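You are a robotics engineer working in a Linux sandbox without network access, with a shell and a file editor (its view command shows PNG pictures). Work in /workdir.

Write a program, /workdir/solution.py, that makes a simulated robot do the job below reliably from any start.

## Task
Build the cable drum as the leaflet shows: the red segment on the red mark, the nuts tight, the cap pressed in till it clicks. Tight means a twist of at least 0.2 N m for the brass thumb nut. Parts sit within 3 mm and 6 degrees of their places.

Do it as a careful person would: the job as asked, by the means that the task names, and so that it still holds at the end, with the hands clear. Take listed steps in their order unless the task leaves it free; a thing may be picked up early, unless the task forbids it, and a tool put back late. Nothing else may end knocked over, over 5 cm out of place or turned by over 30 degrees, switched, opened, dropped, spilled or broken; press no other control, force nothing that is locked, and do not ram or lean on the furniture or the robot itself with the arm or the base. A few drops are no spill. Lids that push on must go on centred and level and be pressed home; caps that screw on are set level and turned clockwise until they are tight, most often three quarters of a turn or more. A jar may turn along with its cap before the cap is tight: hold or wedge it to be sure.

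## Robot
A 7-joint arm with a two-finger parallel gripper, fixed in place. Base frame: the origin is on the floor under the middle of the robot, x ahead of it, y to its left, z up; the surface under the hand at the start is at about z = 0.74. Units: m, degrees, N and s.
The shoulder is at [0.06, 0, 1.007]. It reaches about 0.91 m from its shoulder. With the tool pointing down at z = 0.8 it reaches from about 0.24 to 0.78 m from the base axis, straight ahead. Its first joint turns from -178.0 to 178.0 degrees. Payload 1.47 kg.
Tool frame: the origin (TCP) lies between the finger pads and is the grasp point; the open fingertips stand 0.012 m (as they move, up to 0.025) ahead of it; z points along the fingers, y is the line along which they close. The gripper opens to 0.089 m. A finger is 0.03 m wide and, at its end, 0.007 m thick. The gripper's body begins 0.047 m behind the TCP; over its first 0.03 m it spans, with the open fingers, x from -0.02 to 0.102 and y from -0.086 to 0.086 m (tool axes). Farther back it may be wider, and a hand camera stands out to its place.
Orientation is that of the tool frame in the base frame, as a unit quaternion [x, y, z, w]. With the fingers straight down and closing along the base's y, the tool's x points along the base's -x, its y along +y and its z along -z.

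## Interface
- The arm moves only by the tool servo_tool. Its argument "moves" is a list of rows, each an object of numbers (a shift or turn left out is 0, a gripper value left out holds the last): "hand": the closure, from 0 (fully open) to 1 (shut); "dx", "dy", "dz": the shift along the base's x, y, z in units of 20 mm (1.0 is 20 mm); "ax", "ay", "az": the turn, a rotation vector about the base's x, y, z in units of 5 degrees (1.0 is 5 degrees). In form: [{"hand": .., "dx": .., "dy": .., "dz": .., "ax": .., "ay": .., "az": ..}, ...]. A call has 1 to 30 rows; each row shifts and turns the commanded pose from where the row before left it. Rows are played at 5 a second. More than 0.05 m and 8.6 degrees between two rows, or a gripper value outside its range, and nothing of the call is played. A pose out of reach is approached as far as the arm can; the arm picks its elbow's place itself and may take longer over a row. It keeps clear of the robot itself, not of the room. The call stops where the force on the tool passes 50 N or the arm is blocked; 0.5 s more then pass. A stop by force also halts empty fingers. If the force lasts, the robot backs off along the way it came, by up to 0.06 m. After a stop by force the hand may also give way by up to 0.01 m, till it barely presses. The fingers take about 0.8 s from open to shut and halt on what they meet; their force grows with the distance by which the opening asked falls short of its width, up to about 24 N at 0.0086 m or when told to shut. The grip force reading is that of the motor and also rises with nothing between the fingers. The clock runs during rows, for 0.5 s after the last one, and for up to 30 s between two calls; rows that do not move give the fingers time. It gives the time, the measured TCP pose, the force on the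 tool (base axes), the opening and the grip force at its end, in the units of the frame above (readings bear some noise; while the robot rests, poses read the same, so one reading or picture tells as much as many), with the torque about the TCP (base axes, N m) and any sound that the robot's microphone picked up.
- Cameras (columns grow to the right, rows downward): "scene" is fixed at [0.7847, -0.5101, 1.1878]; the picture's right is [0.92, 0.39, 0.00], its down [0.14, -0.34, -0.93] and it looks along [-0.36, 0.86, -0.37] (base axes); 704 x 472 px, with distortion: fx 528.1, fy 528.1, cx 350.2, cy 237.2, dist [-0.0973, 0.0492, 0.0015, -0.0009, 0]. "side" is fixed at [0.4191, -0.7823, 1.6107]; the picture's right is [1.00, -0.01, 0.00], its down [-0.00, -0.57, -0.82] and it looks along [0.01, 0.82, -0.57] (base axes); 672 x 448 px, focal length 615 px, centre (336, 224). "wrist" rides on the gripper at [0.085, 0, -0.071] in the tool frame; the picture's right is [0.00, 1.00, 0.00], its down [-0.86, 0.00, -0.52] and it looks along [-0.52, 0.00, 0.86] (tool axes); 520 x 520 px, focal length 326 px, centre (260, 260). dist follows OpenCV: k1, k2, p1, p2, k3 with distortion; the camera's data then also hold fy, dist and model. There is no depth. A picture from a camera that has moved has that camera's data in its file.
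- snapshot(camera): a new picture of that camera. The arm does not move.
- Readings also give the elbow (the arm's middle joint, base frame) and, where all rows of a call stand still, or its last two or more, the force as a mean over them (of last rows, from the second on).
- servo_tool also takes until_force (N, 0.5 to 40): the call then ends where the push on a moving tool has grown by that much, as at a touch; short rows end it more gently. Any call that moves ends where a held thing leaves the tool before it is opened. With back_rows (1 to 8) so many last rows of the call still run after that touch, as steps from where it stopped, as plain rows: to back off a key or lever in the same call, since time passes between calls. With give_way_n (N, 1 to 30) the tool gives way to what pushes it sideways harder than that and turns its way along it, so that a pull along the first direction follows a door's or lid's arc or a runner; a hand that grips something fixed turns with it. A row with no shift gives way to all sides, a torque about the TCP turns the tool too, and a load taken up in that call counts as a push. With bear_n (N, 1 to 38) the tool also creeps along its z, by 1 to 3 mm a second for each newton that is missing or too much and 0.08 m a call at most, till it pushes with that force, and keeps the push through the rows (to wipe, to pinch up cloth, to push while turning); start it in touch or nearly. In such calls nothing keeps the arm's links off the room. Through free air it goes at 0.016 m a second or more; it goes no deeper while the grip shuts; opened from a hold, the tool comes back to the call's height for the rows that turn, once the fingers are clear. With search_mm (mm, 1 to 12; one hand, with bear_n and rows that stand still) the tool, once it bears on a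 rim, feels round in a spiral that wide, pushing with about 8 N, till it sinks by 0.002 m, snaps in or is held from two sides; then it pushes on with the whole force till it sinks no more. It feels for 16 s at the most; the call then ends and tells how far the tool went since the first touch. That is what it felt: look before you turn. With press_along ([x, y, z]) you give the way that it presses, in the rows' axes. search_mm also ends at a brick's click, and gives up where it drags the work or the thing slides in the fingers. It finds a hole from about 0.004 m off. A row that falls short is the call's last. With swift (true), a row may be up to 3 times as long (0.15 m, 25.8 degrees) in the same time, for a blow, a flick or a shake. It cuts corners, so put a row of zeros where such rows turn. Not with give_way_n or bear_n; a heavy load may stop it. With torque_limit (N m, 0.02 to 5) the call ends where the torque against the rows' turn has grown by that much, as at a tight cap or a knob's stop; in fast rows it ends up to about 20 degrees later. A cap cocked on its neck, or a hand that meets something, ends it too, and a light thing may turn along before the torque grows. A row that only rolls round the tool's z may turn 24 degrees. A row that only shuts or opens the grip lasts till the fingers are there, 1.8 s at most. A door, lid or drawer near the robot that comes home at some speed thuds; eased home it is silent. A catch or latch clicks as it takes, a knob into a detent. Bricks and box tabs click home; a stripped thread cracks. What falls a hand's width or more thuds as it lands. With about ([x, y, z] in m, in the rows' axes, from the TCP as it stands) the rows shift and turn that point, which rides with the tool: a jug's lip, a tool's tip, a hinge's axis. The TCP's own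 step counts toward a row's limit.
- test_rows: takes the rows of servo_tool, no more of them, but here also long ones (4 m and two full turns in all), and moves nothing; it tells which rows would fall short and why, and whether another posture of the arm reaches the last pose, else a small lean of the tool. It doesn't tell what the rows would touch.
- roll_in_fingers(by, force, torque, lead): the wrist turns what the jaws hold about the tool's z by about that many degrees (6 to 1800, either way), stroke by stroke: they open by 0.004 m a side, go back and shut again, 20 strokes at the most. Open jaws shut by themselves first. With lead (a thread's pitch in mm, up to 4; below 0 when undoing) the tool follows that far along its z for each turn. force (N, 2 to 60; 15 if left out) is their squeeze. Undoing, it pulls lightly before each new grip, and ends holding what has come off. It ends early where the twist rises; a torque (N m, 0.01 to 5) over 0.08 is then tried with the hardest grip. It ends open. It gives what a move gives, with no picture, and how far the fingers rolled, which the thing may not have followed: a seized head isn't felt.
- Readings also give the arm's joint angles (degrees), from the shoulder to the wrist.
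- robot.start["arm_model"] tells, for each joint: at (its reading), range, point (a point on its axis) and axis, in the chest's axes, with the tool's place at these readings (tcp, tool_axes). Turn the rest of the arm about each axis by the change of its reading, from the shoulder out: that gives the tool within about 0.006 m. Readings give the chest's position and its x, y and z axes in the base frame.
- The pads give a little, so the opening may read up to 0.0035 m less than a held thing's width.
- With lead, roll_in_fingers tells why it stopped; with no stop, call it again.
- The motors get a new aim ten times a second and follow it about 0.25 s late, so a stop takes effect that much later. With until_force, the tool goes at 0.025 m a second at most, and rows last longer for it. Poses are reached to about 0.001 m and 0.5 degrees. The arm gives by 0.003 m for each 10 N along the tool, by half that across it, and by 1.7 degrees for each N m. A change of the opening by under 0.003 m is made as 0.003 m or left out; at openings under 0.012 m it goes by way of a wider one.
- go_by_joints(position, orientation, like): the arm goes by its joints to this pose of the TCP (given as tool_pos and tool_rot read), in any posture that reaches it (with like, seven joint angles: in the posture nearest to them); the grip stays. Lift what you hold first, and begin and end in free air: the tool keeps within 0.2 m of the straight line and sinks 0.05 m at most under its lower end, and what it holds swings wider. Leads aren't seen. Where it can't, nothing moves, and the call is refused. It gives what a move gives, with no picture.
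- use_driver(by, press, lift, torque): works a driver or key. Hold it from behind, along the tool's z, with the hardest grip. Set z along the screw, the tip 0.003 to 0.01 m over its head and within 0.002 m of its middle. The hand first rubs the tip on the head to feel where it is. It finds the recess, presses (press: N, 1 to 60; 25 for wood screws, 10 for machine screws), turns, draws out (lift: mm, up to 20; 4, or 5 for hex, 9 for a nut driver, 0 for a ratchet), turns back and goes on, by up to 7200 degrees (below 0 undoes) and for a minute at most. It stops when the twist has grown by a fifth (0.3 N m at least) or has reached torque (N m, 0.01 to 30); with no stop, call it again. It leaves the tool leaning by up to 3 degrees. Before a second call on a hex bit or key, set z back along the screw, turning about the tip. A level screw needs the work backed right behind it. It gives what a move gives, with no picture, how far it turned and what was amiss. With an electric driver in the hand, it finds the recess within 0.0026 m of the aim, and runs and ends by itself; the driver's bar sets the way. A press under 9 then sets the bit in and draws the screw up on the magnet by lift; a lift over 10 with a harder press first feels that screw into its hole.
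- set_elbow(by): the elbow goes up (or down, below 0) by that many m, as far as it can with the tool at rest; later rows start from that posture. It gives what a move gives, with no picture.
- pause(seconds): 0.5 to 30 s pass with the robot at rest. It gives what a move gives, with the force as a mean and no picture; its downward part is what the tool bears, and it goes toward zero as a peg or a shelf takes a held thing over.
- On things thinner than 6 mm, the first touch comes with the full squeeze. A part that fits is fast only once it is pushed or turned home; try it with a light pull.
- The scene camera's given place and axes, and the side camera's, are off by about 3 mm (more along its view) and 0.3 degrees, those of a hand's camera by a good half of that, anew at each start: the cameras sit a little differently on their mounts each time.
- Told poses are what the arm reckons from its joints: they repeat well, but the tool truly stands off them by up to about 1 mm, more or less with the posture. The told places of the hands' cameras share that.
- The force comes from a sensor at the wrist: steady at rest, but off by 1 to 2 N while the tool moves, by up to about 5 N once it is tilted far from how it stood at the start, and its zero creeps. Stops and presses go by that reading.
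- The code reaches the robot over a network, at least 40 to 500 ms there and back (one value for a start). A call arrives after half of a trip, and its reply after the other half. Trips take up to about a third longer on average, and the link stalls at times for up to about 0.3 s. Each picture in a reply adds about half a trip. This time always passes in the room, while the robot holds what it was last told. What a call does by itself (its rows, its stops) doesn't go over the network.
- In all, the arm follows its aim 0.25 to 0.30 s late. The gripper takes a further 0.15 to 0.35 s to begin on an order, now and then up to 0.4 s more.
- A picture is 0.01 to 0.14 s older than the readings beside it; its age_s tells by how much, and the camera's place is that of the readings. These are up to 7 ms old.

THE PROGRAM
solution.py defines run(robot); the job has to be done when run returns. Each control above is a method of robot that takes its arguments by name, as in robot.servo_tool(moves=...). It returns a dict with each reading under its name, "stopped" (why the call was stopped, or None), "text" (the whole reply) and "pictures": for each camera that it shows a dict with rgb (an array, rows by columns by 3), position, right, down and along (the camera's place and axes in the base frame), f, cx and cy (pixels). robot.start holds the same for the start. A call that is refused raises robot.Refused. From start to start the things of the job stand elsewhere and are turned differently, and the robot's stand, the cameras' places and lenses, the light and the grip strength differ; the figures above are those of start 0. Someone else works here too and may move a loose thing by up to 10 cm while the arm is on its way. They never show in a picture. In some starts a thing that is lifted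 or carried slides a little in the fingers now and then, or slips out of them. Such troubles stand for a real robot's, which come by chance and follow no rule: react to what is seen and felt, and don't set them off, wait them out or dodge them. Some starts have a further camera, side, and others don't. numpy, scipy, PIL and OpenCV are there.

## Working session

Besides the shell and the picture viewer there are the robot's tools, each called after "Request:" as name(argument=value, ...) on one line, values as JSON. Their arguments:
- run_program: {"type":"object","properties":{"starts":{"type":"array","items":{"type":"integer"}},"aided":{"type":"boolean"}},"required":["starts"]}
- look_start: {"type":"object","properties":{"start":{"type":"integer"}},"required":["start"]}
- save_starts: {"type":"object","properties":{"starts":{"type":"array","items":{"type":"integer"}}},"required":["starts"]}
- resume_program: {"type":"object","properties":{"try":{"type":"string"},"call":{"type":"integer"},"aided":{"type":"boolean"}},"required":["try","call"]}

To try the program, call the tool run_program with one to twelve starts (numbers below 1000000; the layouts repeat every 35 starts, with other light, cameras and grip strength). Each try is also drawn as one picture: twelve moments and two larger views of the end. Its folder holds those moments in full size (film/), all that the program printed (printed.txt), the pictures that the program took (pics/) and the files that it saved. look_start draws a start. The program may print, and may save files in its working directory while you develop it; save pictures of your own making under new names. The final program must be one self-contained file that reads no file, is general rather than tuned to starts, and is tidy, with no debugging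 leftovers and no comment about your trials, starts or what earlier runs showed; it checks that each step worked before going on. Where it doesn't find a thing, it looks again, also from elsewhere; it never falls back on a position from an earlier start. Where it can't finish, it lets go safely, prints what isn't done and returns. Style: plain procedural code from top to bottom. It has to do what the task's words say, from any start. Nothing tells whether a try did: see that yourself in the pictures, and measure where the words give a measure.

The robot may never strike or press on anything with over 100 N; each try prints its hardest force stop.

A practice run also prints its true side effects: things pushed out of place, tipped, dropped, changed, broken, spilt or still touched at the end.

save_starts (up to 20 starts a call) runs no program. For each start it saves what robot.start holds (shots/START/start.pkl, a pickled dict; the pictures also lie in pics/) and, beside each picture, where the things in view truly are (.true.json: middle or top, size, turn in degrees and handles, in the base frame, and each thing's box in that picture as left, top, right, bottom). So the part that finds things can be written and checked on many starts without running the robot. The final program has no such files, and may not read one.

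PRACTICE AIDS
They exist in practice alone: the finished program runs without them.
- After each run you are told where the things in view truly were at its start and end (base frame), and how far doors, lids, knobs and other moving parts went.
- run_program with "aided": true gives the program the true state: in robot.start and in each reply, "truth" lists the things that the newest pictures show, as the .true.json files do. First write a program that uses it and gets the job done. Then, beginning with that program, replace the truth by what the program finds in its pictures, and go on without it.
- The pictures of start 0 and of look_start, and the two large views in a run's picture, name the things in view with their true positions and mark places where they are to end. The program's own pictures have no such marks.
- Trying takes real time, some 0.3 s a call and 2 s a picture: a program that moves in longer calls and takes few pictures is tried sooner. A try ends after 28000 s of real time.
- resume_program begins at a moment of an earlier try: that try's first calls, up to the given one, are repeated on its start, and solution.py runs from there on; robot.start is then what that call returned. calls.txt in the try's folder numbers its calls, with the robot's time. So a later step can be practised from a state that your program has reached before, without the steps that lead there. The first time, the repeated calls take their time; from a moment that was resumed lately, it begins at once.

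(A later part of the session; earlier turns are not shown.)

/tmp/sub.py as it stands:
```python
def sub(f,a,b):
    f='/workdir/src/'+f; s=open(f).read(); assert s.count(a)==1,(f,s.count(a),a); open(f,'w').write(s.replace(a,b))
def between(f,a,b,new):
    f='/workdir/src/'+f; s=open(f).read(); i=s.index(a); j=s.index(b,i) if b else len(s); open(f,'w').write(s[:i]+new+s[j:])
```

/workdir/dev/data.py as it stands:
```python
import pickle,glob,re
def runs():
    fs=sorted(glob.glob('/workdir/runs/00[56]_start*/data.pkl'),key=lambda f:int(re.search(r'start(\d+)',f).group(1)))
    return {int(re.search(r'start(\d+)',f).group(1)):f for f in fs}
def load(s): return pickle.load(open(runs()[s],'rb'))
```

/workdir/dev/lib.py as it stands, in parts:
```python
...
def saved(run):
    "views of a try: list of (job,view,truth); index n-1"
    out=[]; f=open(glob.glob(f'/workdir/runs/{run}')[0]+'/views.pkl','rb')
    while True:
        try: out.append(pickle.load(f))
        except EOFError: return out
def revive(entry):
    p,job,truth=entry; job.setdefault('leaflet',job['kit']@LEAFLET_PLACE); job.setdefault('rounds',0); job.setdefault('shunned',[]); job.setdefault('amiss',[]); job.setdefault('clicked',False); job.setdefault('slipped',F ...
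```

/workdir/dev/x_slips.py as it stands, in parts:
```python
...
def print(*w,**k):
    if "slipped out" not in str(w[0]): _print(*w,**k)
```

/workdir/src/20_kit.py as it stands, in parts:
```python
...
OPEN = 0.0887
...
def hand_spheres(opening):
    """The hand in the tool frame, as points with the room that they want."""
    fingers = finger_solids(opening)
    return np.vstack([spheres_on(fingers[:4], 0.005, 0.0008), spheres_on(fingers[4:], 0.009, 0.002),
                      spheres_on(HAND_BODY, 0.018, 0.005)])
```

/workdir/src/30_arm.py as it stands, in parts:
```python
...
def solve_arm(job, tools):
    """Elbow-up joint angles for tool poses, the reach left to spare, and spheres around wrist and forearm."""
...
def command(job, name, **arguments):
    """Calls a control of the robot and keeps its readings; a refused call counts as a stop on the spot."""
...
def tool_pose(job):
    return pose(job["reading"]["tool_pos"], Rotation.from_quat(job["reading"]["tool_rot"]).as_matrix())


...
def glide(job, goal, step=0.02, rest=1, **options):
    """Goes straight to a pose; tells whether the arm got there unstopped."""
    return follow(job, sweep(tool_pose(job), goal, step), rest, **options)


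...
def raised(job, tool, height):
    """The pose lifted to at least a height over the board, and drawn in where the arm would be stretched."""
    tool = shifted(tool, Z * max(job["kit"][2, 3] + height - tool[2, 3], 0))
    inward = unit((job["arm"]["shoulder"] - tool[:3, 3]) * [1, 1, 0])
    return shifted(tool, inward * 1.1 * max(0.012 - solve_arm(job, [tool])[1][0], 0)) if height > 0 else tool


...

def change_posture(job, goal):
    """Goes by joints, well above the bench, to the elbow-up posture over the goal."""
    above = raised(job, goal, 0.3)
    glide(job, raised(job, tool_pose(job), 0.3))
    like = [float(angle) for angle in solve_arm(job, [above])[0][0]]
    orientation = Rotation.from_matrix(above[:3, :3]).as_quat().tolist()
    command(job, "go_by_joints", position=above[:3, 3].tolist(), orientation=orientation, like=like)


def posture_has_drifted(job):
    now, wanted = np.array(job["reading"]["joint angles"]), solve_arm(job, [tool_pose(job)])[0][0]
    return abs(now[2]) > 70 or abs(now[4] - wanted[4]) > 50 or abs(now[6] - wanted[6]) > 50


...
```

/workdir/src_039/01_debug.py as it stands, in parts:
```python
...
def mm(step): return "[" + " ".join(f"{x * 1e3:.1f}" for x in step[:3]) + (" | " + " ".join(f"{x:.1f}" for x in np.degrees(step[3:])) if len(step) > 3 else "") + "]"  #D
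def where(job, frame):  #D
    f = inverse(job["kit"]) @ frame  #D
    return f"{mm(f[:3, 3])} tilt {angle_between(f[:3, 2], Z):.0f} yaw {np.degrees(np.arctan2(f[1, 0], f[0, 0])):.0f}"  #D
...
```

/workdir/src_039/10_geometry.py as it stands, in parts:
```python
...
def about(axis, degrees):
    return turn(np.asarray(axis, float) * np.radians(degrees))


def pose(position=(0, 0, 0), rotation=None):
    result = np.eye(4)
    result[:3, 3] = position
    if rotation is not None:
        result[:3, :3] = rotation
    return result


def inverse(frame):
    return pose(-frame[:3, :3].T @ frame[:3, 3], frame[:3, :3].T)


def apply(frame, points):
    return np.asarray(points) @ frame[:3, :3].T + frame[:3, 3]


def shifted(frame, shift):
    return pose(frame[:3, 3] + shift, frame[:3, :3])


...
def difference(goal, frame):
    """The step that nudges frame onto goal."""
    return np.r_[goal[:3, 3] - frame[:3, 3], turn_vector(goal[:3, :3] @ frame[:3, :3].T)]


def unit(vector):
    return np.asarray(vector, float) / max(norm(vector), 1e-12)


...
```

```bash
cd /workdir && cat > dev/fk.py <<'E'
_st=pickle.load(open('/workdir/shots/0/start.pkl','rb'))
def fk(q,st=_st):
    m=st['arm_model']; T=np.eye(4); P=[]
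    for p,a,at,x in zip(m['point'],m['axis'],m['at'],q):
        P.append(apply(T,p)+st['chest position']); T=T@pose(p,about(unit(a),x-at))@pose(-np.array(p))
    return shifted(T@pose(m['tcp'],np.array(m['tool_axes']).T),np.array(st['chest position'])),np.array(P)
E
cat > /tmp/a.py <<'E'
exec(open('/workdir/dev/lib.py').read()); exec(open('/workdir/dev/fk.py').read())
S=saved('041_start419')
job,v=revive(S[329]); q0=np.array(job['reading']['joint angles']); K=inverse(job['kit'])
print(where(job,fk(q0)[0]),where(job,tool_pose(job)))
j2,_=revive(S[330]); goal=tool_pose(j2); above=raised(job,goal,.3); q1=solve_arm(job,[above])[0][0]
from scipy.optimize import least_squares
hi=raised(job,tool_pose(job),.3)
qa=least_squares(lambda q:np.r_[difference(hi,fk(q)[0])*[100,100,100,10,10,10],(q-q0)*.001],q0).x
print(qa.round(),q1.round())
for s in np.linspace(0,1,11):
    T,P=fk(qa+(q1-qa)*s); H=apply(K@T,hand_spheres(OPEN)[:,:3])
    print(round(s,1),where(job,T),'hand minx',H[:,0].min().round(3),'maxy',H[:,1].max().round(3),'wrist',mm(apply(K,P[5])),'elbow',mm(apply(K,P[3])))
E
python3 /tmp/a.py
```

```text
[-481.3 -249.3 144.8] tilt 142 yaw 90 [-481.4 -249.5 144.5] tilt 142 yaw 90
[  7.  29. 119. 121. -65.  79. 100.] [ 50.   9.   0. 101.   5.  46. -13.]
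0.0 [-481.4 -249.5 300.0] tilt 142 yaw 90 hand minx -0.576 maxy -0.202 wrist [-405.7 -390.6 502.6] elbow [-56.2 -417.5 524.0]
0.1 [-466.7 -226.1 255.2] tilt 150 yaw 97 hand minx -0.567 maxy -0.161 wrist [-410.6 -344.4 477.8] elbow [-69.3 -413.2 523.4]
0.2 [-448.5 -202.1 219.7] tilt 157 yaw 100 hand minx -0.552 maxy -0.124 wrist [-406.8 -299.8 455.1] elbow [-80.5 -410.5 522.9]
0.3 [-427.8 -175.6 193.9] tilt 162 yaw 102 hand minx -0.533 maxy -0.087 wrist [-394.4 -257.5 436.5] elbow [-89.7 -409.5 522.7]
0.4 [-404.5 -145.3 177.9] tilt 167 yaw 103 hand minx -0.509 maxy -0.05 wrist [-374.0 -218.2 423.8] elbow [-97.0 -410.0 522.9]
0.5 [-377.9 -111.0 171.9] tilt 170 yaw 103 hand minx -0.481 maxy -0.012 wrist [-346.3 -182.7 417.9] elbow [-102.4 -412.1 523.7]
0.6 [-347.2 -73.0 176.2] tilt 172 yaw 104 hand minx -0.447 maxy 0.027 wrist [-312.3 -151.9 419.6] elbow [-105.8 -415.6 525.2]
0.7 [-311.0 -33.0 191.3] tilt 172 yaw 104 hand minx -0.406 maxy 0.065 wrist [-272.9 -127.0 428.7] elbow [-107.3 -420.5 527.3]
0.8 [-268.1 6.9 217.3] tilt 169 yaw 104 hand minx -0.36 maxy 0.1 wrist [-229.2 -108.9 444.8] elbow [-107.0 -426.9 530.0]
0.9 [-217.7 43.5 253.9] tilt 163 yaw 105 hand minx -0.308 maxy 0.129 wrist [-182.0 -98.5 466.6] elbow [-104.9 -434.5 533.1]
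1.0 [-159.1 73.5 300.0] tilt 155 yaw 105 hand minx -0.248 maxy 0.147 wrist [-132.4 -96.4 492.7] elbow [-101.1 -443.4 536.4]
```

View /workdir/runs/041_start419/film.png

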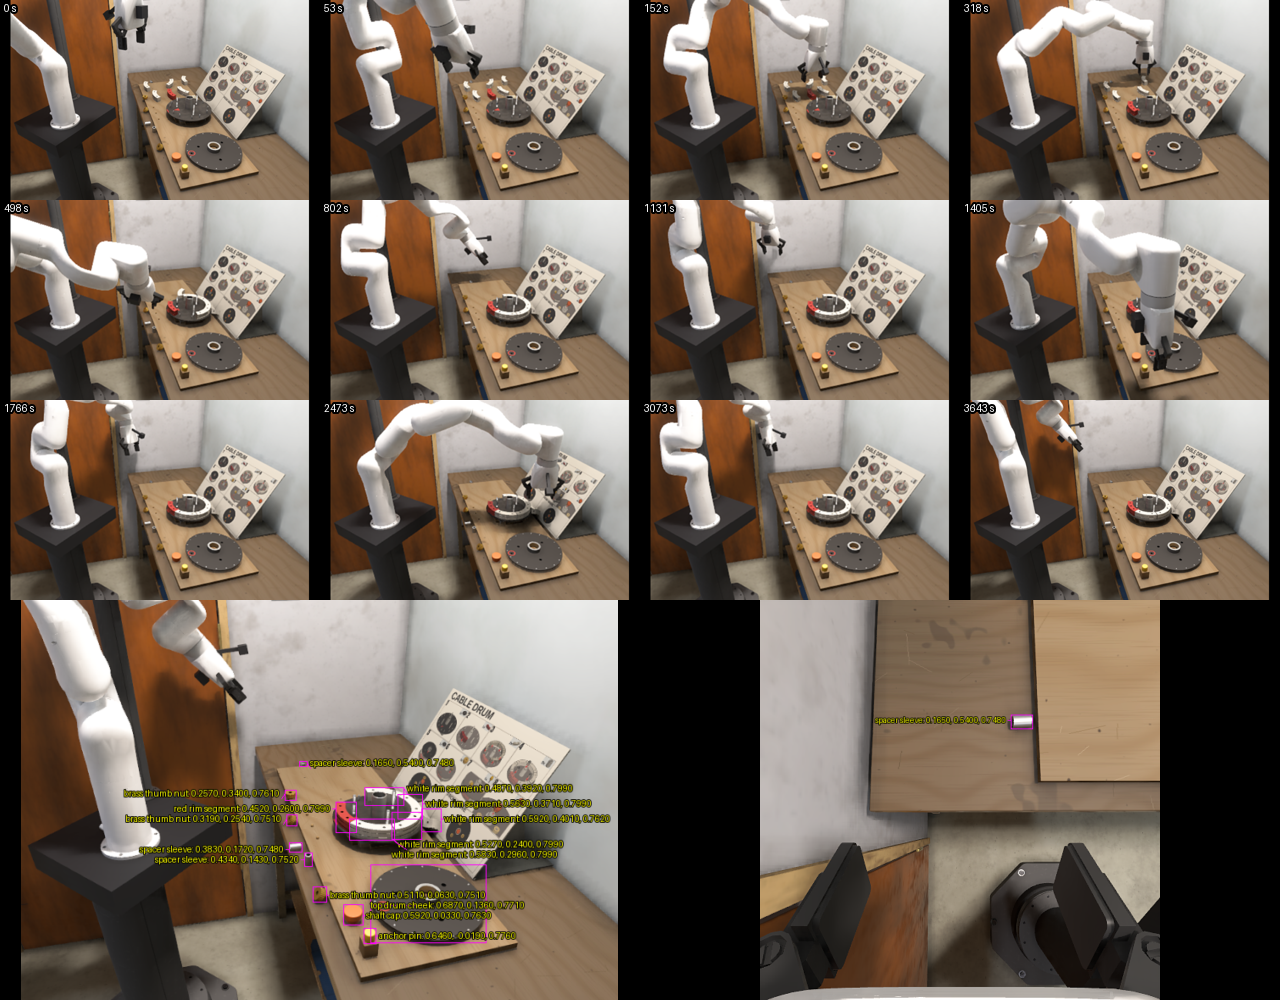

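```bash
cd /workdir && cp -r src src_041 && cat dev/sub.py && python3 - <<'E'
exec(open('/workdir/dev/sub.py').read())
import inspect
s=open('src/30_arm.py').read()
a=s.index('def change_posture'); b=s.index('def posture_has_drifted')
s=s[:a]+'''def in_the_open(job, tool):
    """The pose drawn away from the walls and lifted well above the bench."""
    across, back, _ = apply(inverse(job["kit"]), tool[:3, 3])
    return raised(job, shifted(tool, job["kit"][:3, :3] @ [max(-0.25 - across, 0), min(-0.05 - back, 0), 0]), 0.3)


def change_posture(job, goal):
    """Goes by joints to the elbow-up posture that suits the goal; in the open, as the hand swings wide on such a way."""
    high, clear, above = raised(job, tool_pose(job), 0.3), in_the_open(job, tool_pose(job)), in_the_open(job, goal)
    glide(job, high)
    glide(job, clear)
    if norm((tool_pose(job) - clear)[:3, 3]) < 0.1:
        like = [float(angle) for angle in solve_arm(job, [above])[0][0]]
        orientation = Rotation.from_matrix(above[:3, :3]).as_quat().tolist()
        command(job, "go_by_joints", position=above[:3, 3].tolist(), orientation=orientation, like=like)


'''+s[b:]
open('src/30_arm.py','w').write(s)
E
grep -n "STEP\|step" runs/041_start388/log.txt | head -12; awk '$1>=380 && $1<=1300' runs/041_start388/log.txt | grep -v "call" | cut -c1-200 | head -90
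```

```text
def sub(f,a,b):
    f='/workdir/src/'+f+('' if f.endswith('.py') else '.py'); s=open(f).read(); assert s.count(a)==1,(f,s.count(a),a); open(f,'w').write(s.replace(a,b))
def between(f,a,b,new):
    f='/workdir/src/'+f+('' if f.endswith('.py') else '.py'); s=open(f).read(); i=s.index(a); j=s.index(b,i) if b else len(s); open(f,'w').write(s[:i]+new+s[j:])
40:63 STEP red 34
49:134 STEP white 36
58:176 STEP white 38
67:218 STEP white 40
110:445 STEP white 108
121:488 STEP white 110
415  inspect white [58, 59] 0.82 [-190.0 -110.1 12.3] tilt 0 yaw -179 moved [-0.1 0.2 -1.3] 
415  plan (1.34, 'w24 t-7 c0.5 g16', '[-70.0 43.2 66.9] tilt 173 yaw 60')
424  last look 60 0.74 [-0.1 0.0 0.6 | -0.0 -0.0 0.0] 
429  gripped 0.0241 [0.7 0.4 -0.4 | 0.1 0.4 0.1] [0.3, -0.2, -0.3]
432  lifted [-190.1 -110.2 12.8] tilt 0 yaw -179 to [-190.0 -80.1 59.9] tilt 0 yaw -179
437   grip 61 0.67 [0.2 -0.1 0.1 | 0.0 0.1 0.0] 
442   lowered [0.1 0.3 -0.1 | 0.2 -0.1 0.1] [-0.5, -1.5, 3.8]
445   seated [62] 0.76 [0.3 0.4 -0.1 | 0.0 -0.1 0.1] 
445 STEP white 108
456  inspect white [63, 64] 0.81 [-333.2 -0.1 12.3] tilt 0 yaw 3 moved [-0.1 0.3 -1.4] 
456  plan (0.0, 'w24 t0 c0.0 g16', '[71.2 -41.1 67.0] tilt 180 yaw 60')
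465  last look 65 0.76 [-0.1 -0.3 0.6 | 0.0 -0.0 -0.0] 
470  gripped 0.0241 [-0.4 -0.2 0.2 | -0.2 0.4 -0.3] [0.7, -0.2, -0.4]
472  lifted [-333.1 -0.4 12.9] tilt 0 yaw 3 to [-333.1 -0.3 48.0] tilt 0 yaw 3
478   grip 66 0.25 [0.5 0.8 0.4 | -0.0 -0.1 0.1] TRUTH [3.0 0.7 2.8] tilt 0 vs 0
478   slid 66 0.7 [3.8 0.4 1.9 | -0.2 0.3 -1.8] 
480   grip 67 0.72 [0.1 -0.1 0.2 | -0.0 -0.0 -0.0] 
484   lowered [-0.2 0.1 0.0 | 0.1 -0.4 0.0] [3.2, 0.3, 1.4]
488   seated [68] 0.79 [-0.2 0.5 -0.0 | 0.0 -0.0 0.0] 
488 STEP white 110
496  inspect white [69, 70] 0.27 [133.3 116.9 7.2] tilt 90 yaw 0 moved [15.2 -10.2 -17.0] TRUTH [-101.7 -8.1 43.4] tilt 0 vs 90
496    seed white 0.77 [-204.0 79.0 0.0] [70] 0.35
496    seed white 0.7 [-129.0 79.0 0.0] [70] 0.38
496    seed white 0.63 [-234.0 79.0 0.0] [70] 0.33
496    seed white 0.59 [-27.0 79.0 0.0] [70] 0.39
496    seed white 0.37 [-237.0 109.0 0.0] [70] 0.44
496    seed white 0.32 [132.0 109.0 0.0] [70, 69] 0.28
496    seed white 0.28 [-96.0 103.0 0.0] [70] 0.43
496    seed white 0.27 [60.0 106.0 0.0] [69, 70] 0.19
578    seed white 0.78 [-180.0 70.0 0.0] [71] 0.64
578    seed white 0.42 [-156.0 100.0 0.0] [71] 0.27
578    seed white 0.31 [-186.0 70.0 0.0] [71] 0.64
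578    seed white 0.3 [-72.0 100.0 0.0] [71] 0.29
578    seed white 0.29 [6.0 -86.0 0.0] [78] 0.26
578    seed white 0.26 [339.0 -179.0 0.0] [80, 81] 0.21
578    seed white 0.25 [-240.0 -182.0 0.0] [76, 75, 77] 0.26
578    seed white 0.23 [-186.0 70.0 0.0] [71] 0.64
643    seed white 0.91 [-180.0 76.0 0.0] [71, 89, 88] 0.59
643    seed white 0.57 [-168.0 103.0 0.0] [71, 89, 88] 0.21
643    seed white 0.48 [-171.0 46.0 0.0] [71, 88, 87] 0.12
643    seed white 0.41 [-111.0 103.0 0.0] [71, 87, 88] 0.3
643    seed white 0.4 [96.0 103.0 0.0] [85, 87, 86] 0.28
643    seed white 0.39 [303.0 -17.0 0.0] [84, 80, 81] 0.04
643    seed white 0.34 [-57.0 -2.0 0.0] [88, 87, 71] 0.1
643    seed white 0.33 [-198.0 76.0 0.0] [71, 89, 88] 0.59
704    seed white 0.8 [-180.0 76.0 0.0] [93, 94] 0.57
704    seed white 0.5 [-213.0 112.0 0.0] [93, 94] 0.2
704    seed white 0.44 [294.0 -68.0 0.0] [102] 0.17
704    seed white 0.43 [-180.0 46.0 0.0] [93, 94] 0.14
704    seed white 0.41 [-156.0 106.0 0.0] [93] 0.43
704    seed white 0.36 [240.0 -77.0 0.0] [102] 0.24
704    seed white 0.35 [-78.0 106.0 0.0] [93] 0.52
704    seed white 0.35 [-270.0 121.0 0.0] [93, 94] 0.18
704   found white 0.43 [-148.6 91.3 25.5] tilt 82 yaw -1 TRUTH [-28.3 13.5 -7.0] tilt 90 vs 82
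725  inspect white [104, 105] 0.2 [-120.0 88.6 20.3] tilt 90 yaw -177 moved [18.3 -22.1 -5.3] TRUTH [-47.6 35.7 -1.6] tilt 90 vs 90
725    seed white 0.87 [-180.0 73.0 0.0] [104, 105] 0.61
725    seed white 0.56 [-171.0 103.0 0.0] [104, 105] 0.23
725    seed white 0.41 [-171.0 58.0 0.0] [104, 105] 0.31
725    seed white 0.33 [-57.0 103.0 0.0] [105, 104] 0.31
725    seed white 0.28 [0.0 106.0 0.0] [104] 0.44
725    seed white 0.25 [-198.0 73.0 0.0] [104, 105] 0.61
725    seed white 0.25 [-108.0 103.0 0.0] [105, 104] 0.39
725    seed white 0.16 [-225.0 100.0 0.0] [104, 105] 0.14
793    seed white 0.8 [-180.0 70.0 0.0] [106] 0.56
793    seed white 0.46 [-180.0 100.0 0.0] [106, 107] 0.16
793    seed white 0.35 [-195.0 67.0 0.0] [106, 107] 0.29
793    seed white 0.33 [-252.0 -182.0 0.0] [111, 112, 110] 0.14
793    seed white 0.33 [-369.0 -209.0 0.0] [110, 109, 108] 0.09
793    seed white 0.3 [318.0 -179.0 0.0] [115, 116, 114] 0.18
793    seed white 0.25 [-345.0 -179.0 0.0] [111, 109, 110] 0.13
793    seed white 0.24 [264.0 -179.0 0.0] [115, 116, 114] 0.19
844    seed white 0.88 [-177.0 76.0 0.0] [106, 122, 124] 0.5
844    seed white 0.54 [-177.0 103.0 0.0] [106, 124, 122] 0.22
844    seed white 0.4 [225.0 -11.0 0.0] [119, 120] 0.11
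844    seed white 0.39 [300.0 1.0 0.0] [119, 120] 0.09
844    seed white 0.38 [-192.0 70.0 0.0] [106, 122, 124] 0.29
844    seed white 0.38 [-369.0 -209.0 0.0] [110, 109, 108] 0.09
844    seed white 0.37 [90.0 103.0 0.0] [120, 121, 122] 0.24
844    seed white 0.34 [327.0 28.0 0.0] [119] 0.24
844   found white 0.29 [-181.9 78.2 20.3] tilt 90 yaw 99 TRUTH [3.4 -0.8 -1.6] tilt 90 vs 90
899  inspect white [128, 129, 130, 131] 0.62 [-178.2 80.3 18.7] tilt 90 yaw 89 moved [4.1 -1.1 -1.5] 
899    seed white 0.92 [-180.0 73.0 0.0] [128, 130, 129] 0.51
899    seed white 0.58 [-171.0 100.0 0.0] [129, 131, 128] 0.23
899    seed white 0.41 [-192.0 73.0 0.0] [130, 128, 129] 0.51
899    seed white 0.38 [-114.0 103.0 0.0] [129, 131, 128] 0.37
899    seed white 0.32 [-171.0 55.0 0.0] [131, 128, 129] 0.24
899    seed white 0.31 [-57.0 103.0 0.0] [128, 130] 0.43
899    seed white 0.22 [-222.0 109.0 0.0] [130, 128, 129] 0.2
957    seed white 0.76 [-180.0 73.0 0.0] [132] 0.55
957    seed white 0.46 [-171.0 100.0 0.0] [132] 0.37
```

```bash
cd /workdir && cat src/70_handling.py src/80_job.py
```

```text
# ---------------------------------------------------------------- taking and setting down

# Where in the kit frame to look next for a cheek that is not where it was seen last.
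CHEEK_SPOTS = [(0.255, 0), (0.13, -0.1), (0.255, 0), (0.42, 0), (0.35, -0.13), (0, 0), (-0.2, -0.05), (-0.4, -0.03)]


def look_around(job, target, away, without=None):
    """Two views of a point: from above, and from the side; for a part, from a side where nothing stands before it."""
    outward = unit((target - job["arm"]["shoulder"]) * [1, 1, 0])
    aside, side = 0.7 * np.cross(outward, Z), 1
    if without is not None and hidden(target[None], target + away * (Z + aside), obstacles(job, without), 0.002)[0]:
        side = -1
    set_hand(job, OPEN)
    return (look(job, target, away, Z, outward, without)
            + look(job, target, away, unit(Z + side * aside), about(Z, -50 * side) @ outward, without))


def inspect(job, part):
    """Looks closely at a loose part and what lies around it; tells whether it is there, with its pose renewed."""
    kind, blockers = part["kind"], obstacles(job, part)
    away = {"cheek": 0.29, "red": 0.19, "white": 0.19}.get(kind, 0.15)
    views = look_around(job, part["pose"][:3, 3], away, None if kind == "cheek" else part)
    if part["tries"] >= 2:
        views += look(job, part["pose"][:3, 3], away, unit(Z + polar(0.8, 130 * part["tries"])))
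    if not views:
        return False
    if kind == "cheek":
        score, frame = search_cheek(job, views, part["pose"], blockers)
    else:
        score, frame = search_part(job, views, kind, part["pose"], blockers, LIFTS)
        if kind in ROUND and norm((frame - part["pose"])[:2, 3]) > 0.006:
            score, frame = search_part(job, views, kind, frame, blockers, LIFTS)
        for guess in [frame @ pose(X * along) for along in (0, -0.024, 0.024) if kind in SEGMENTS]:
            if score < GOOD_FIT and norm((guess - part["pose"])[:2, 3]) > 0.006:
                other = search_part(job, views, kind, guess, blockers, LIFTS)
                score, frame = other if other[0] > score else (score, frame)
    if kind in SEGMENTS and abs(frame[2, 2]) < 0.5 and score > FAIR_FIT:
        for side in (-1, 1):
            views += look(job, frame[:3, 3], away, unit(Z + side * frame[:3, 2]), None, part)
        frame = either_way_up(job, views, kind, frame, blockers)
    log(" inspect", kind, [v["n"] for v in views], round(score, 2), where(job, frame), "moved", mm(frame[:3, 3] - part["pose"][:3, 3]), off(kind, frame))  #D
    as_expected = kind != "cheek" and norm((frame - part["pose"])[:2, 3]) < 0.015
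    there = score > (FAIR_FIT if as_expected else GOOD_FIT) and (kind == "cheek" or not overlaps(job, kind, frame, part))
    if there:
        part["pose"], part["sure"] = frame, score > GOOD_FIT
    elif kind == "cheek":
        part["pose"] = job["kit"] @ pose((*CHEEK_SPOTS[int(part["tries"]) % len(CHEEK_SPOTS)], 0.013))
    else:
        doubt(job, part)
    keep_track(job, views)
    return there and any(other is part for other in job["parts"])


def take(job, part, plan):
    """Grips a part as planned, after a last look at it, and lifts it; tells whether it is in the hand."""
    kind, hold, blockers = part["kind"], plan["hold"], obstacles(job, part)
    set_hand(job, hold["width"] + plan["gap"])
    if not travel(job, approach_pose(plan["source"] @ hold["tip"] @ hold["tool"])):
        return False
    view = take_view(job)
    frame = fit([view], MODELS[kind], plan["source"], blockers, (5, 3, 2), (0.0005, 0.0005, 0.001, 0.002, 0.002, 0.01))
    score = edge_quality([view], MODELS[kind], frame, blockers)
    log(" last look", view["n"], round(score, 2), mm(difference(frame, plan["source"])), off(kind, plan["source"]))  #D
    in_view = len(seen_edges(view, MODELS[kind], frame, blockers)[0]) > 15
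    if in_view and score < (0.25 if kind in ROUND else 0.4):
        if not part["sure"]:
            doubt(job, part)
        elif part["tries"] >= 2:
            job["shunned"].append(frame @ hold["tip"] @ hold["tool"])
        return False
    frame = frame @ hold["tip"]
    goal = frame @ hold["tool"]
    arrived = glide(job, goal @ pose((0, 0, -0.004)), 0.004, 0, until_force=6) and glide(job, goal, 0.002, 1, until_force=6)
    if not arrived and norm(difference(goal, tool_pose(job))[:3]) > 0.003:
        log(" blocked", mm(difference(goal, tool_pose(job))))  #D
        glide(job, approach_pose(goal))
        job["shunned"].append(goal)
        return False
    set_hand(job, 0)
    log(" gripped", job["reading"]["opening"], mm(difference(goal, tool_pose(job))), job["reading"]["wrist_force"])  #D
    job["held"], job["grip"], job["slipped"] = part, inverse(tool_pose(job)) @ frame, False
    job["grip"][1, 3] = inverse(hold["tool"])[1, 3]
    if not -0.003 < job["reading"]["opening"] - hold["width"] < hold["gaps"][1] - 0.005:
        let_go(job, max(job["reading"]["opening"], hold["width"]))
        job["shunned"].append(goal)
        return False
    leave_hub(job)
    glide(job, shifted(tool_pose(job), Z * (0.035 if frame[2, 3] > job["kit"][2, 3] + 0.003 else 0.02)), 0.012)
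    if not has_dropped(job):
        leave_edge(job)
    log(" lifted", where(job, frame), "to", where(job, tool_pose(job) @ job["grip"]))  #D
    return not has_dropped(job)


def let_go(job, width):
    """Opens the fingers a little and draws them back."""
    job["held"]["pose"], job["held"] = tool_pose(job) @ job["grip"], None
    set_hand(job, width + RELEASE_GAP)
    glide(job, approach_pose(tool_pose(job)), 0.008)


def recover_dropped(job):
    """Searches for the part that has left the fingers, first where it fell."""
    log(" DROPPED", where(job, tool_pose(job)))  #D
    part, job["held"] = job["held"], None
    print(f"The {NAMES[part['kind']]} slipped out of the fingers and is searched for.")
    spot = np.r_[(tool_pose(job) @ job["grip"])[:2, 3], job["kit"][2, 3] + 0.02]
    part["pose"] = pose(spot)
    if part["kind"] != "cheek":
        forget(job, part)
    glide(job, raised(job, tool_pose(job), 0.18))
    if part["kind"] == "cheek":
        inspect(job, part)
    else:
        keep_track(job, look_around(job, spot, 0.26))


def measure_grip(job, view, slid=False):
    """Renews where the part sits between the fingers, where it may have slid; tells whether that was found."""
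    kind, blockers, tool = job["held"]["kind"], obstacles(job), view["tool"]
    shape, expected, axes = MODELS[kind], view["tool"] @ job["grip"], view["tool"][:3, :3]
    frame = fit([view], shape, expected, blockers, (5, 3, 2, 2), (0.0007, 0.001, 0.0007, 0.005, 0.01, 0.005), axes)
    score = edge_quality([view], shape, frame, blockers)
    log("  grip", view["n"], round(score, 2), mm(difference(inverse(tool) @ frame, job["grip"])), off(kind, expected, axes))  #D
    slid = slid or norm((frame - expected)[:3, 3]) > 0.0015
    if slid or score < 0.6:
        best, places = 0 if slid else score + 0.05, expected[:3, 3] + SQUARE[:, [0, 2, 1]] @ axes.T * 0.01
        swung = [about(axes[:, 1], angle) @ expected[:3, :3] for angle in range(-28, 29, 4)]
        ranked = rank_poses(job, [view], kind, [(rotation, places) for rotation in swung])
        twisted = [expected @ pose(rotation=about(Z, angle)) for angle in (range(-9, 10, 3) if kind in SEGMENTS else (0,))]
        for other in twisted + rank_poses(job, [view], kind, [(other[:3, :3], places) for other in twisted])[:3] + ranked[:4]:
            other = fit([view], shape, other, blockers, (8, 5, 3, 2, 2, 2), (0.004, 0.001, 0.004, 0.01, 0.02, 0.02), axes)
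            slide, other_score = difference(other, expected), edge_quality([view], shape, other, blockers)
            merit = other_score - 10 * norm(slide[:3]) - (0.9 if kind in ROUND else 0.35) * norm(slide[3:])
            if merit > best:
                best, score, frame, slid = merit, other_score, other, True
        if slid: log("  slid", view["n"], round(score, 2), mm(difference(inverse(tool) @ frame, job["grip"])), off(kind, frame, axes))  #D
    found = score > (0.15 if kind == "pin" else 0.25)
    if found:
        job["grip"] = inverse(tool) @ frame
    return found


def tool_for(job, target):
    """The tool pose that puts the held part at a pose, leaving a round part's spin as it falls."""
    if job["held"]["kind"] in ROUND:
        held = tool_pose(job) @ job["grip"]
        target = pose(target[:3, 3], swing(held[:3, 2], target[:3, 2]) @ held[:3, :3])
    return target @ inverse(job["grip"])


def carry(job, goals, level=0.0, exact=False):
    """Brings the held part over the best goal, at least to a level, and measures its grip; gives that goal and the view."""
    for _ in range(3):
        target = plan_placing(job, goals)
        if target is None:
            log("  carry failed", target is None)  #D
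            break
        above = shifted(target, Z * max(level - target[2, 3], 0.015))
        if not travel(job, above @ inverse(job["grip"])) or has_dropped(job):
            log("  carry failed", target is None)  #D
            break
        view, before = take_view(job), job["grip"]
        if not measure_grip(job, view) and exact:
            break
        change = difference(job["grip"], before)
        if norm(change[:3]) < 0.003 and norm(change[3:]) < 0.06:
            return target, view
    return None, None


def set_down(job, goals):
    """Carries the held part to one of the places of rest and leaves it there; tells whether it got there."""
    target, _ = carry(job, goals)
    if target is None:
        return False
    glide(job, tool_for(job, target), 0.003, 1, until_force=5)
    if not has_dropped(job):
        let_go(job, job["reading"]["opening"])
    return not job["held"]


def slide_clear(job, part):
    """Slides a part that the fingers cannot get round into the open, bearing lightly on it; tells whether it was felt."""
    goal, shift = plan_slide(job, part)
    log(" slide", goal is not None and where(job, goal), mm(shift @ job["kit"][:3, :3]))  #D
    set_hand(job, 0)
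    if goal is None or not travel(job, approach_pose(goal)):
        return False
    felt = not glide(job, goal @ pose(Z * 0.016), 0.003, until_force=4)
    if felt:
        glide(job, shifted(tool_pose(job), shift), 0.003, bear_n=6)
        part["pose"] = shifted(part["pose"], shift)
    glide(job, approach_pose(tool_pose(job)), 0.008)
    return felt


def move_aside(job, part):
    """Brings a part that cannot be built in as it lies to a freer spot; tells whether it got there."""
    plan, goals = plan_aside(job, part)
    if plan is None:
        return slide_clear(job, part)
    return take(job, part, plan) and set_down(job, goals)


def empty_hand(job):
    """Leaves the hand empty after a step that went wrong, with every part's place known."""
    for rest in RESTS[job["held"]["kind"]] if job["held"] else []:
        if job["held"] and not has_dropped(job):
            set_down(job, resting_goals(job, job["held"], *rest))
    if job["held"] and not has_dropped(job):
        glide(job, shifted(tool_pose(job), -Z * 0.25), 0.004, until_force=5)
    if has_dropped(job):
        recover_dropped(job)
    elif job["held"]:
        let_go(job, job["reading"]["opening"])


# ---------------------------------------------------------------- building

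# The leaflet's steps in their order, each with the pose of its part in the kit frame.
SEATS = ([("red", pose(polar(RIM_RADIUS, RED_SLOT, RIM_TOP - 0.012), about(Z, RED_SLOT - 90)))]
         + [("white", pose(polar(RIM_RADIUS, slot, RIM_TOP - 0.012), about(Z, slot - 90))) for slot in WHITE_SLOTS]
         + [("sleeve", pose(stud + Z * (RIM_TOP - 0.012))) for stud in STUDS] + [("cheek", pose(Z * CHEEK_TOP))]
         + [("nut", pose(stud + Z * (CHEEK_TOP + 0.008))) for stud in STUDS[::-1]]
         + [("pin", pose(ANCHOR + Z * (CHEEK_TOP + 0.0075))), ("cap", pose(Z * (TUBE_TOP + 0.005)))])
# How far over its seat a part meets what it goes onto, and how far over it the part may be let go.
ENTRY = {"red": 0.024, "white": 0.024, "sleeve": 0.046, "cheek": 0.0305, "nut": 0.017, "pin": 0.026, "cap": 0.01}
STAYS_PROUD = {"sleeve": 0.028, "nut": 0.011, "pin": 0.016, "cap": 0.004}
TAPS = MM * np.array([(0, 0), (-1.2, 0), (1.2, 0), (-2.4, 0), (2.4, 0), (-0.6, 1.2), (-0.6, -1.2)])
PITCH, TIGHT, NUT_OPENING, SIDE_GIVE = 0.00125, 0.2, 0.034, 0.00015


def the_cheek(job):
    return next(part for part in job["parts"] if part["kind"] == "cheek")


def follow_drum(job):
    """Measures the drum anew, in case the board has been pushed."""
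    views, covers = look_around(job, apply(job["kit"], Z * RIM_TOP), 0.24), built_solids(job)
    if not views:
        return
    frame = fit(views, HUB, job["kit"], covers, (14, 10, 7, 5, 3, 2), (0.01, 0.01, 1e-5, 1e-5, 1e-5, 0.1))
    log(" drum", mm(difference(frame, job["kit"])), edge_quality(views, HUB, frame, covers), edge_quality(views, HUB, job["kit"], covers))  #D
    if edge_quality(views, HUB, frame, covers) > edge_quality(views, HUB, job["kit"], covers) + 0.1:
        for part in job["parts"]:
            part["pose"] = frame @ inverse(job["kit"]) @ part["pose"] if part["built"] else part["pose"]
        job["kit"] = frame


def anchor_seat(job, seat):
    """The pin's seat, midway between the segment's hole and that of the cheek, which turns a little with the nuts."""
    cheek, views = the_cheek(job), look_around(job, seat[:3, 3], 0.16)
    if views:
        slack = (0.002, 0.002, 0.0002, 1e-4, 1e-4, 0.03)
        cheek["pose"] = fit(views, MODELS["cheek"], cheek["pose"], obstacles(job, cheek), (6, 4, 3, 2), slack)
    log("anchor", where(job, cheek["pose"]), mm((apply(cheek["pose"], ANCHOR) - seat[:3, 3]) @ job["kit"][:3, :3]))  #D
    return shifted(seat, (apply(cheek["pose"], ANCHOR) - seat[:3, 3]) * [0.5, 0.5, 0])


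def sighted(job, view, target):
    """The target as this view of the drum shows it, which takes out the arm's own error at this posture."""
    own = the_cheek(job) if job["held"]["kind"] == "pin" else None
    shape, frame = (MODELS["cheek"], own["pose"]) if own else (HUB, job["kit"])
    covers = built_solids(job, own) + placed(MODELS[job["held"]["kind"]]["solids"], view["tool"] @ job["grip"])
    return fit([view], shape, frame, covers, (4, 3, 2), (0.0003, 0.0003, 0.00005, 1e-4, 1e-4, 0.001)) @ inverse(frame) @ target


def tap_in(job, goal, taps, allowed):
    """Lowers the tool to a goal, and a little aside of it each time the part lands on a rim; tells whether it got down."""
    side, top = unit(goal[:3, 1] * [1, 1, 0]), tool_pose(job)[2, 3] - goal[2, 3]
    for ahead, aside in taps:
        aim = shifted(goal, np.cross(Z, side) * ahead + side * aside)
        glide(job, shifted(aim, Z * top), 0.004, 0)
        follow(job, [shifted(aim, Z * height) for height in np.linspace(top, -0.002, int(top / 0.0025) + 3)], 1, until_force=8)
        height = tool_pose(job)[2, 3] - goal[2, 3]
        log("  lowered", mm(difference(tool_pose(job), goal)), job["reading"]["wrist_force"])  #D
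        if has_dropped(job) or height < allowed:
            return not has_dropped(job)
        top = min(top, height + 0.004)
    return False


def lower_in(job, seat, target, view):
    """Lowers the held part onto its pins, stud or hole, aiming anew when it does not go in; tells whether it went in."""
    allowed, start = max(0.003, STAYS_PROUD.get(job["held"]["kind"], 0) - (target - seat)[2, 3]), tool_pose(job)[2, 3]
    for attempt, count in enumerate((1, 3, len(TAPS), len(TAPS))):
        goal = tool_for(job, sighted(job, view, target))
        if tap_in(job, goal, TAPS[:count], allowed):
            return True
        if has_dropped(job):
            break
        glide(job, shifted(goal, Z * (start - goal[2, 3])), 0.006)
        view = take_view(job)
        if has_dropped(job) or not measure_grip(job, view, slid=attempt == 2):
            break
    return False


def shows_seated(job, views, part, seat):
    """Whether the views show a part in its seat."""
    if not views:
        return False
    shape, blockers = MODELS[part["kind"]], obstacles(job, part)
    frame = fit(views, shape, seat, blockers, (4, 3, 2), (0.001, 0.001, 0.0003, 0.005, 0.005, 0.01))
    score = edge_quality(views, shape, frame, blockers)
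    log("  seated", [view["n"] for view in views], round(score, 2), mm(difference(frame, seat)), off(part["kind"], seat))  #D
    return score > 0.3 and norm((frame - seat)[:3, 3]) < 0.002


def seat_goals(kind, seat):
    """The seat, and places part of the way down from which a sleeve, the pin, or a segment held leaning drops home."""
    if kind in SEGMENTS:
        pivot = np.array((0, -0.004, -0.012))
        return [(seat, 0)] + [(seat @ pose(pivot + Z * 0.007, about(X, lean)) @ pose(-pivot), 1 + lean ** 2 / 12)
                              for lean in (0, 2, 4, 6)]
    heights = {"sleeve": (0, 0.012, 0.024), "pin": (0, 0.006, 0.012)}.get(kind, (0,))
    spins = range(0, 360, 15) if kind in ROUND else (0,)
    return [(seat @ pose(Z * height, about(Z, spin)), height * 50) for height in heights for spin in spins]


def upright_at(job, fingertips, opening):
    """The tool pose that points straight down, turned as it is now, with the fingertips at a point."""
    axes = tool_pose(job)[:3, :3]
    return pose(fingertips + Z * fingertip(opening), swing(axes[:, 2], -Z) @ axes)


def roll_rows(degrees):
    """Rows that roll the upright tool clockwise and down along the thread, or back if the angle is below 0."""
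    count = int(abs(degrees) / 23) + 1
    return [{"az": -degrees / count / 5, "dz": -max(degrees, 0) / count / 360 * PITCH / 0.02}] * count


def wind_back(job, fingertips, degrees):
    """Opens the fingers round the nut, centres them on it once the arm is free of load, and rolls the wrist back."""
    set_hand(job, NUT_OPENING)
    centring = rows_along(tool_pose(job), sweep(tool_pose(job), upright_at(job, fingertips, 0.0254), 0.004))
    command(job, "servo_tool", moves=centring + roll_rows(-degrees) + [{}])


def twist_felt(job, fingertips):
    """Turns the nut on in small steps with the hardest grip; gives the greatest twist that the wrist felt."""
    wind_back(job, fingertips, 40)
    zero, twist = np.mean([command(job, "pause", seconds=0.5)["torque"][2] for _ in range(3)]), 0
    set_hand(job, 0)
    for _ in range(13):
        twist = max(twist, command(job, "servo_tool", moves=roll_rows(3))["torque"][2] - zero)
        if twist > 1.2 * TIGHT:
            break
    log("  twist", round(twist, 2), job["reading"]["grasp_force"])  #D
    return twist


def tighten(job, seat):
    """Runs a nut down its stud stroke by stroke, following its sideways pull, and twists it fast; tells whether it is tight."""
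    fingertips, twists = np.r_[(tool_pose(job) @ job["grip"])[:2, 3], seat[2, 3] + 0.0022], []
    for stroke in range(17):
        wind_back(job, fingertips, max(job["reading"]["joint angles"][6] + 135, 0))
        reply = command(job, "servo_tool", moves=[{"hand": 1}] + roll_rows(270), torque_limit=0.12)
        fingertips[:2] += 0.6 * SIDE_GIVE * np.array(reply["wrist_force"][:2])
        if reply["stopped"] or stroke > 9:
            twists.append(twist_felt(job, fingertips))
            if max(twists) > (1.2 if len(twists) < 4 else 1.04) * TIGHT:
                print(f"The nut is tight at {max(twists):.2f} N m.")
                return True
    return False


def press_down(job, point):
    """Pushes with the shut fingertips down to a point, as far as a gentle force takes them."""
    set_hand(job, 0)
    goal = upright_at(job, point, 0)
    if travel(job, shifted(goal, Z * 0.03)):
        glide(job, goal, 0.002, until_force=10)
        glide(job, shifted(goal, Z * 0.04), 0.008)
    set_hand(job, 0.05)


def press_cap(job, seat):
    """Presses the cap with the shut fingertips, harder each time, until it clicks; tells whether it did."""
    set_hand(job, 0)
    top = upright_at(job, seat[:3, 3] + Z * 0.005, 0)
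    for options in ({"bear_n": 25}, {"bear_n": 38, "give_way_n": 4}, {"bear_n": 38}):
        glide(job, shifted(top, Z * 0.008), 0.008)
        glide(job, top, 0.003, until_force=4)
        command(job, "servo_tool", moves=[{}] * 15, **options)
        if job["clicked"]:
            break
    else:
        glide(job, shifted(top, -Z * 0.01), 0.002, 0, until_force=8)
    glide(job, shifted(top, Z * 0.04), 0.008)
    set_hand(job, 0.05)
    return job["clicked"]


def is_seated(job, part, seat):
    """Whether a part is seen in its seat, from where the hand is or else on a closer look."""
    return shows_seated(job, [take_view(job)], part, seat) or shows_seated(job, look_around(job, seat[:3, 3], 0.16), part, seat)


def build_in(job, seat):
    """Carries the held part to its seat and puts it home; tells whether it is there."""
    part, kind = job["held"], job["held"]["kind"]
    job["clicked"] = False
    target, view = carry(job, seat_goals(kind, seat), seat[2, 3] + ENTRY[kind] + 0.005, exact=True)
    if target is None or not lower_in(job, seat, target, view):
        return False
    width = job["reading"]["opening"]
    fast = kind == "nut" and tighten(job, seat)
    let_go(job, width)
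    fast = fast or (kind == "cap" and press_cap(job, seat))
    seated = is_seated(job, part, seat)
    if not seated and kind in (*SEGMENTS, "pin"):
        press_down(job, seat[:3, 3] + Z * MODELS[kind]["edges"][:, 2].max())
        seated = is_seated(job, part, seat)
    if fast or seated:
        part["pose"], part["built"] = seat, True
    if fast and not seated:
        job["amiss"].append(f"the {NAMES[kind]} is fast but was not seen in its seat")
    if seated and not fast and kind in ("nut", "cap"):
        job["amiss"].append(f"the {NAMES[kind]} " + ("is not tight" if kind == "nut" else "has not clicked"))
    return part["built"]


def fitting_holds(kind):
    """The holds with which a part can be built in; those that bring the camera too low to see the seat cost more."""
    holds = [hold for hold in HOLDS[kind] if hold["tilt"] == 0 or kind not in ("nut", "cap")]
    return [dict(hold, cost=hold["cost"] + max(-hold["tilt"], 0) / 24) for hold in holds
            if abs(hold["tool"][2, 1]) < 0.1 and hold["width"] > 0.01 and np.allclose(hold["tip"], np.eye(4))]


def next_part(job, kind):
    """The loose part of a kind to try next: first one that lies on the drum, else the least tried; None if none is found."""
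    for look_again in (False, True, True):
        if look_again:
            take_stock(job)
        loose = [part for part in job["parts"] if part["kind"] == kind and not part["built"]]
        if loose:
            return min(loose, key=lambda part: part["tries"] - 3 * (norm((part["pose"] - job["kit"])[:2, 3]) < 0.105))
    return None


def do_step(job, kind, place):
    """Builds in one part of a kind at its place in the kit; tells whether that worked."""
    for _ in range(16):
        seat = anchor_seat(job, job["kit"] @ place) if kind == "pin" else job["kit"] @ place
        part = next_part(job, kind)
        if part is None:
            break
        part["tries"] += 1
        if not inspect(job, part):
            continue
        plan = plan_move(job, part, seat_goals(kind, seat), fitting_holds(kind))
        log(" plan", plan and (round(float(plan["cost"]), 2), show_hold(plan["hold"]), where(job, plan["target"] @ plan["hold"]["tool"])))  #D
        taken = plan is not None and take(job, part, plan)
        if taken and build_in(job, seat):
            return True
        if not plan and move_aside(job, part):
            part["tries"] -= 0.7
        elif not plan and not job["held"] and not part["sure"]:
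            doubt(job, part)
        missed = taken and not has_dropped(job)
        empty_hand(job)
        if missed:
            print(f"The {NAMES[kind]} did not go in and was put down again.")
            follow_drum(job)
    return False


def measure_kit(job, far_views):
    """Guesses the kit's pose from far views and measures it from close by; tells whether the hub was there."""
    job["kit"], job["mount"] = guess_kit(far_views), np.eye(4)
    job["leaflet"] = job["kit"] @ LEAFLET_PLACE
    job["parts"] = [{"kind": "cheek", "pose": job["kit"] @ CHEEK_REST, "built": False, "tries": 0}]
    hub, (right, back, _) = apply(job["kit"], Z * 0.04), job["kit"][:3, :3].T
    views = look(job, hub, 0.27, Z, back)
    if not views:
        return False
    job["kit"] = fit(views, LAYOUT, job["kit"], [], (20, 14, 8, 5, 3), (0.01, 0.01, 0.001, 1e-4, 1e-4, 0.1))
    for away, wish, heading in ((0.2, right + 1.5 * Z, right), (0.17, back + 3 * Z, back), (0.2, 1.5 * Z - right, -right)):
        views += look(job, hub, away, wish, heading)
    score = calibrate(job, views)
    log("kit", round(score, 2), job["kit"][:3, 3] * 1e3, mm(difference(job["mount"], np.eye(4))))  #D
    job["parts"][0]["pose"], job["leaflet"] = job["kit"] @ CHEEK_REST, find_leaflet(job, far_views + views)
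    log("leaflet", where(job, job["leaflet"]))  #D
    measure_wood(job, views)
    return score > 0.5


def locate_kit(job):
    """Finds the kit, with further views from the hand's first place if need be; tells whether it was found."""
    views, first_place = [make_view(job, picture) for picture in job["robot"].start["pictures"].values()], tool_pose(job)
    for heading in (0, 60, 120):
        if measure_kit(job, views):
            return True
        if travel(job, pose(first_place[:3, 3], tool_rotation(heading, 40))):
            views.append(take_view(job))
    return measure_kit(job, views)


def build(job):
    """Goes through the leaflet's steps, and stops at one that fails."""
    for index, (kind, place) in enumerate(SEATS):
        if index < sum(part["built"] for part in job["parts"]): continue  #D
        log("STEP", kind, round(time.process_time()))  #D
        if not do_step(job, kind, place):
            job["amiss"].append("still to be built in: " + ", ".join(NAMES[kind] for kind, _ in SEATS[index:]))
            return


def run(robot):
    """Finds the kit and its parts, builds the drum, and tells what is not done."""
    LOG["file"] = open("log.txt", "w")  #D
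    start = robot.start
    job = {"robot": robot, "reading": start, "arm": arm_sizes(start),
           "mount": np.eye(4),  # how the wrist camera sits off its told pose
           "parts": [],  # every part found, with its kind and pose
           "held": None,  # the part in the hand; "grip" is its pose in the tool frame
           "decoys": [],  # finds that a closer look did not bear out
           "shunned": [],  # tool poses at which something went wrong
           "rounds": 0,  # how often the bench has been looked over
           "clicked": False, "slipped": False, "amiss": []}
    job["camera_on_tool"] = inverse(tool_pose(job)) @ camera_pose(start["pictures"]["wrist"])
    if not locate_kit(job):
        print("Not done: the drum's hub was not found, so nothing is built.")
        return
    take_stock(job)
    build(job)
    glide(job, raised(job, tool_pose(job), 0.2))
    print("Not done: " + "; ".join(job["amiss"]) + "." if job["amiss"] else "The drum is built.")
```

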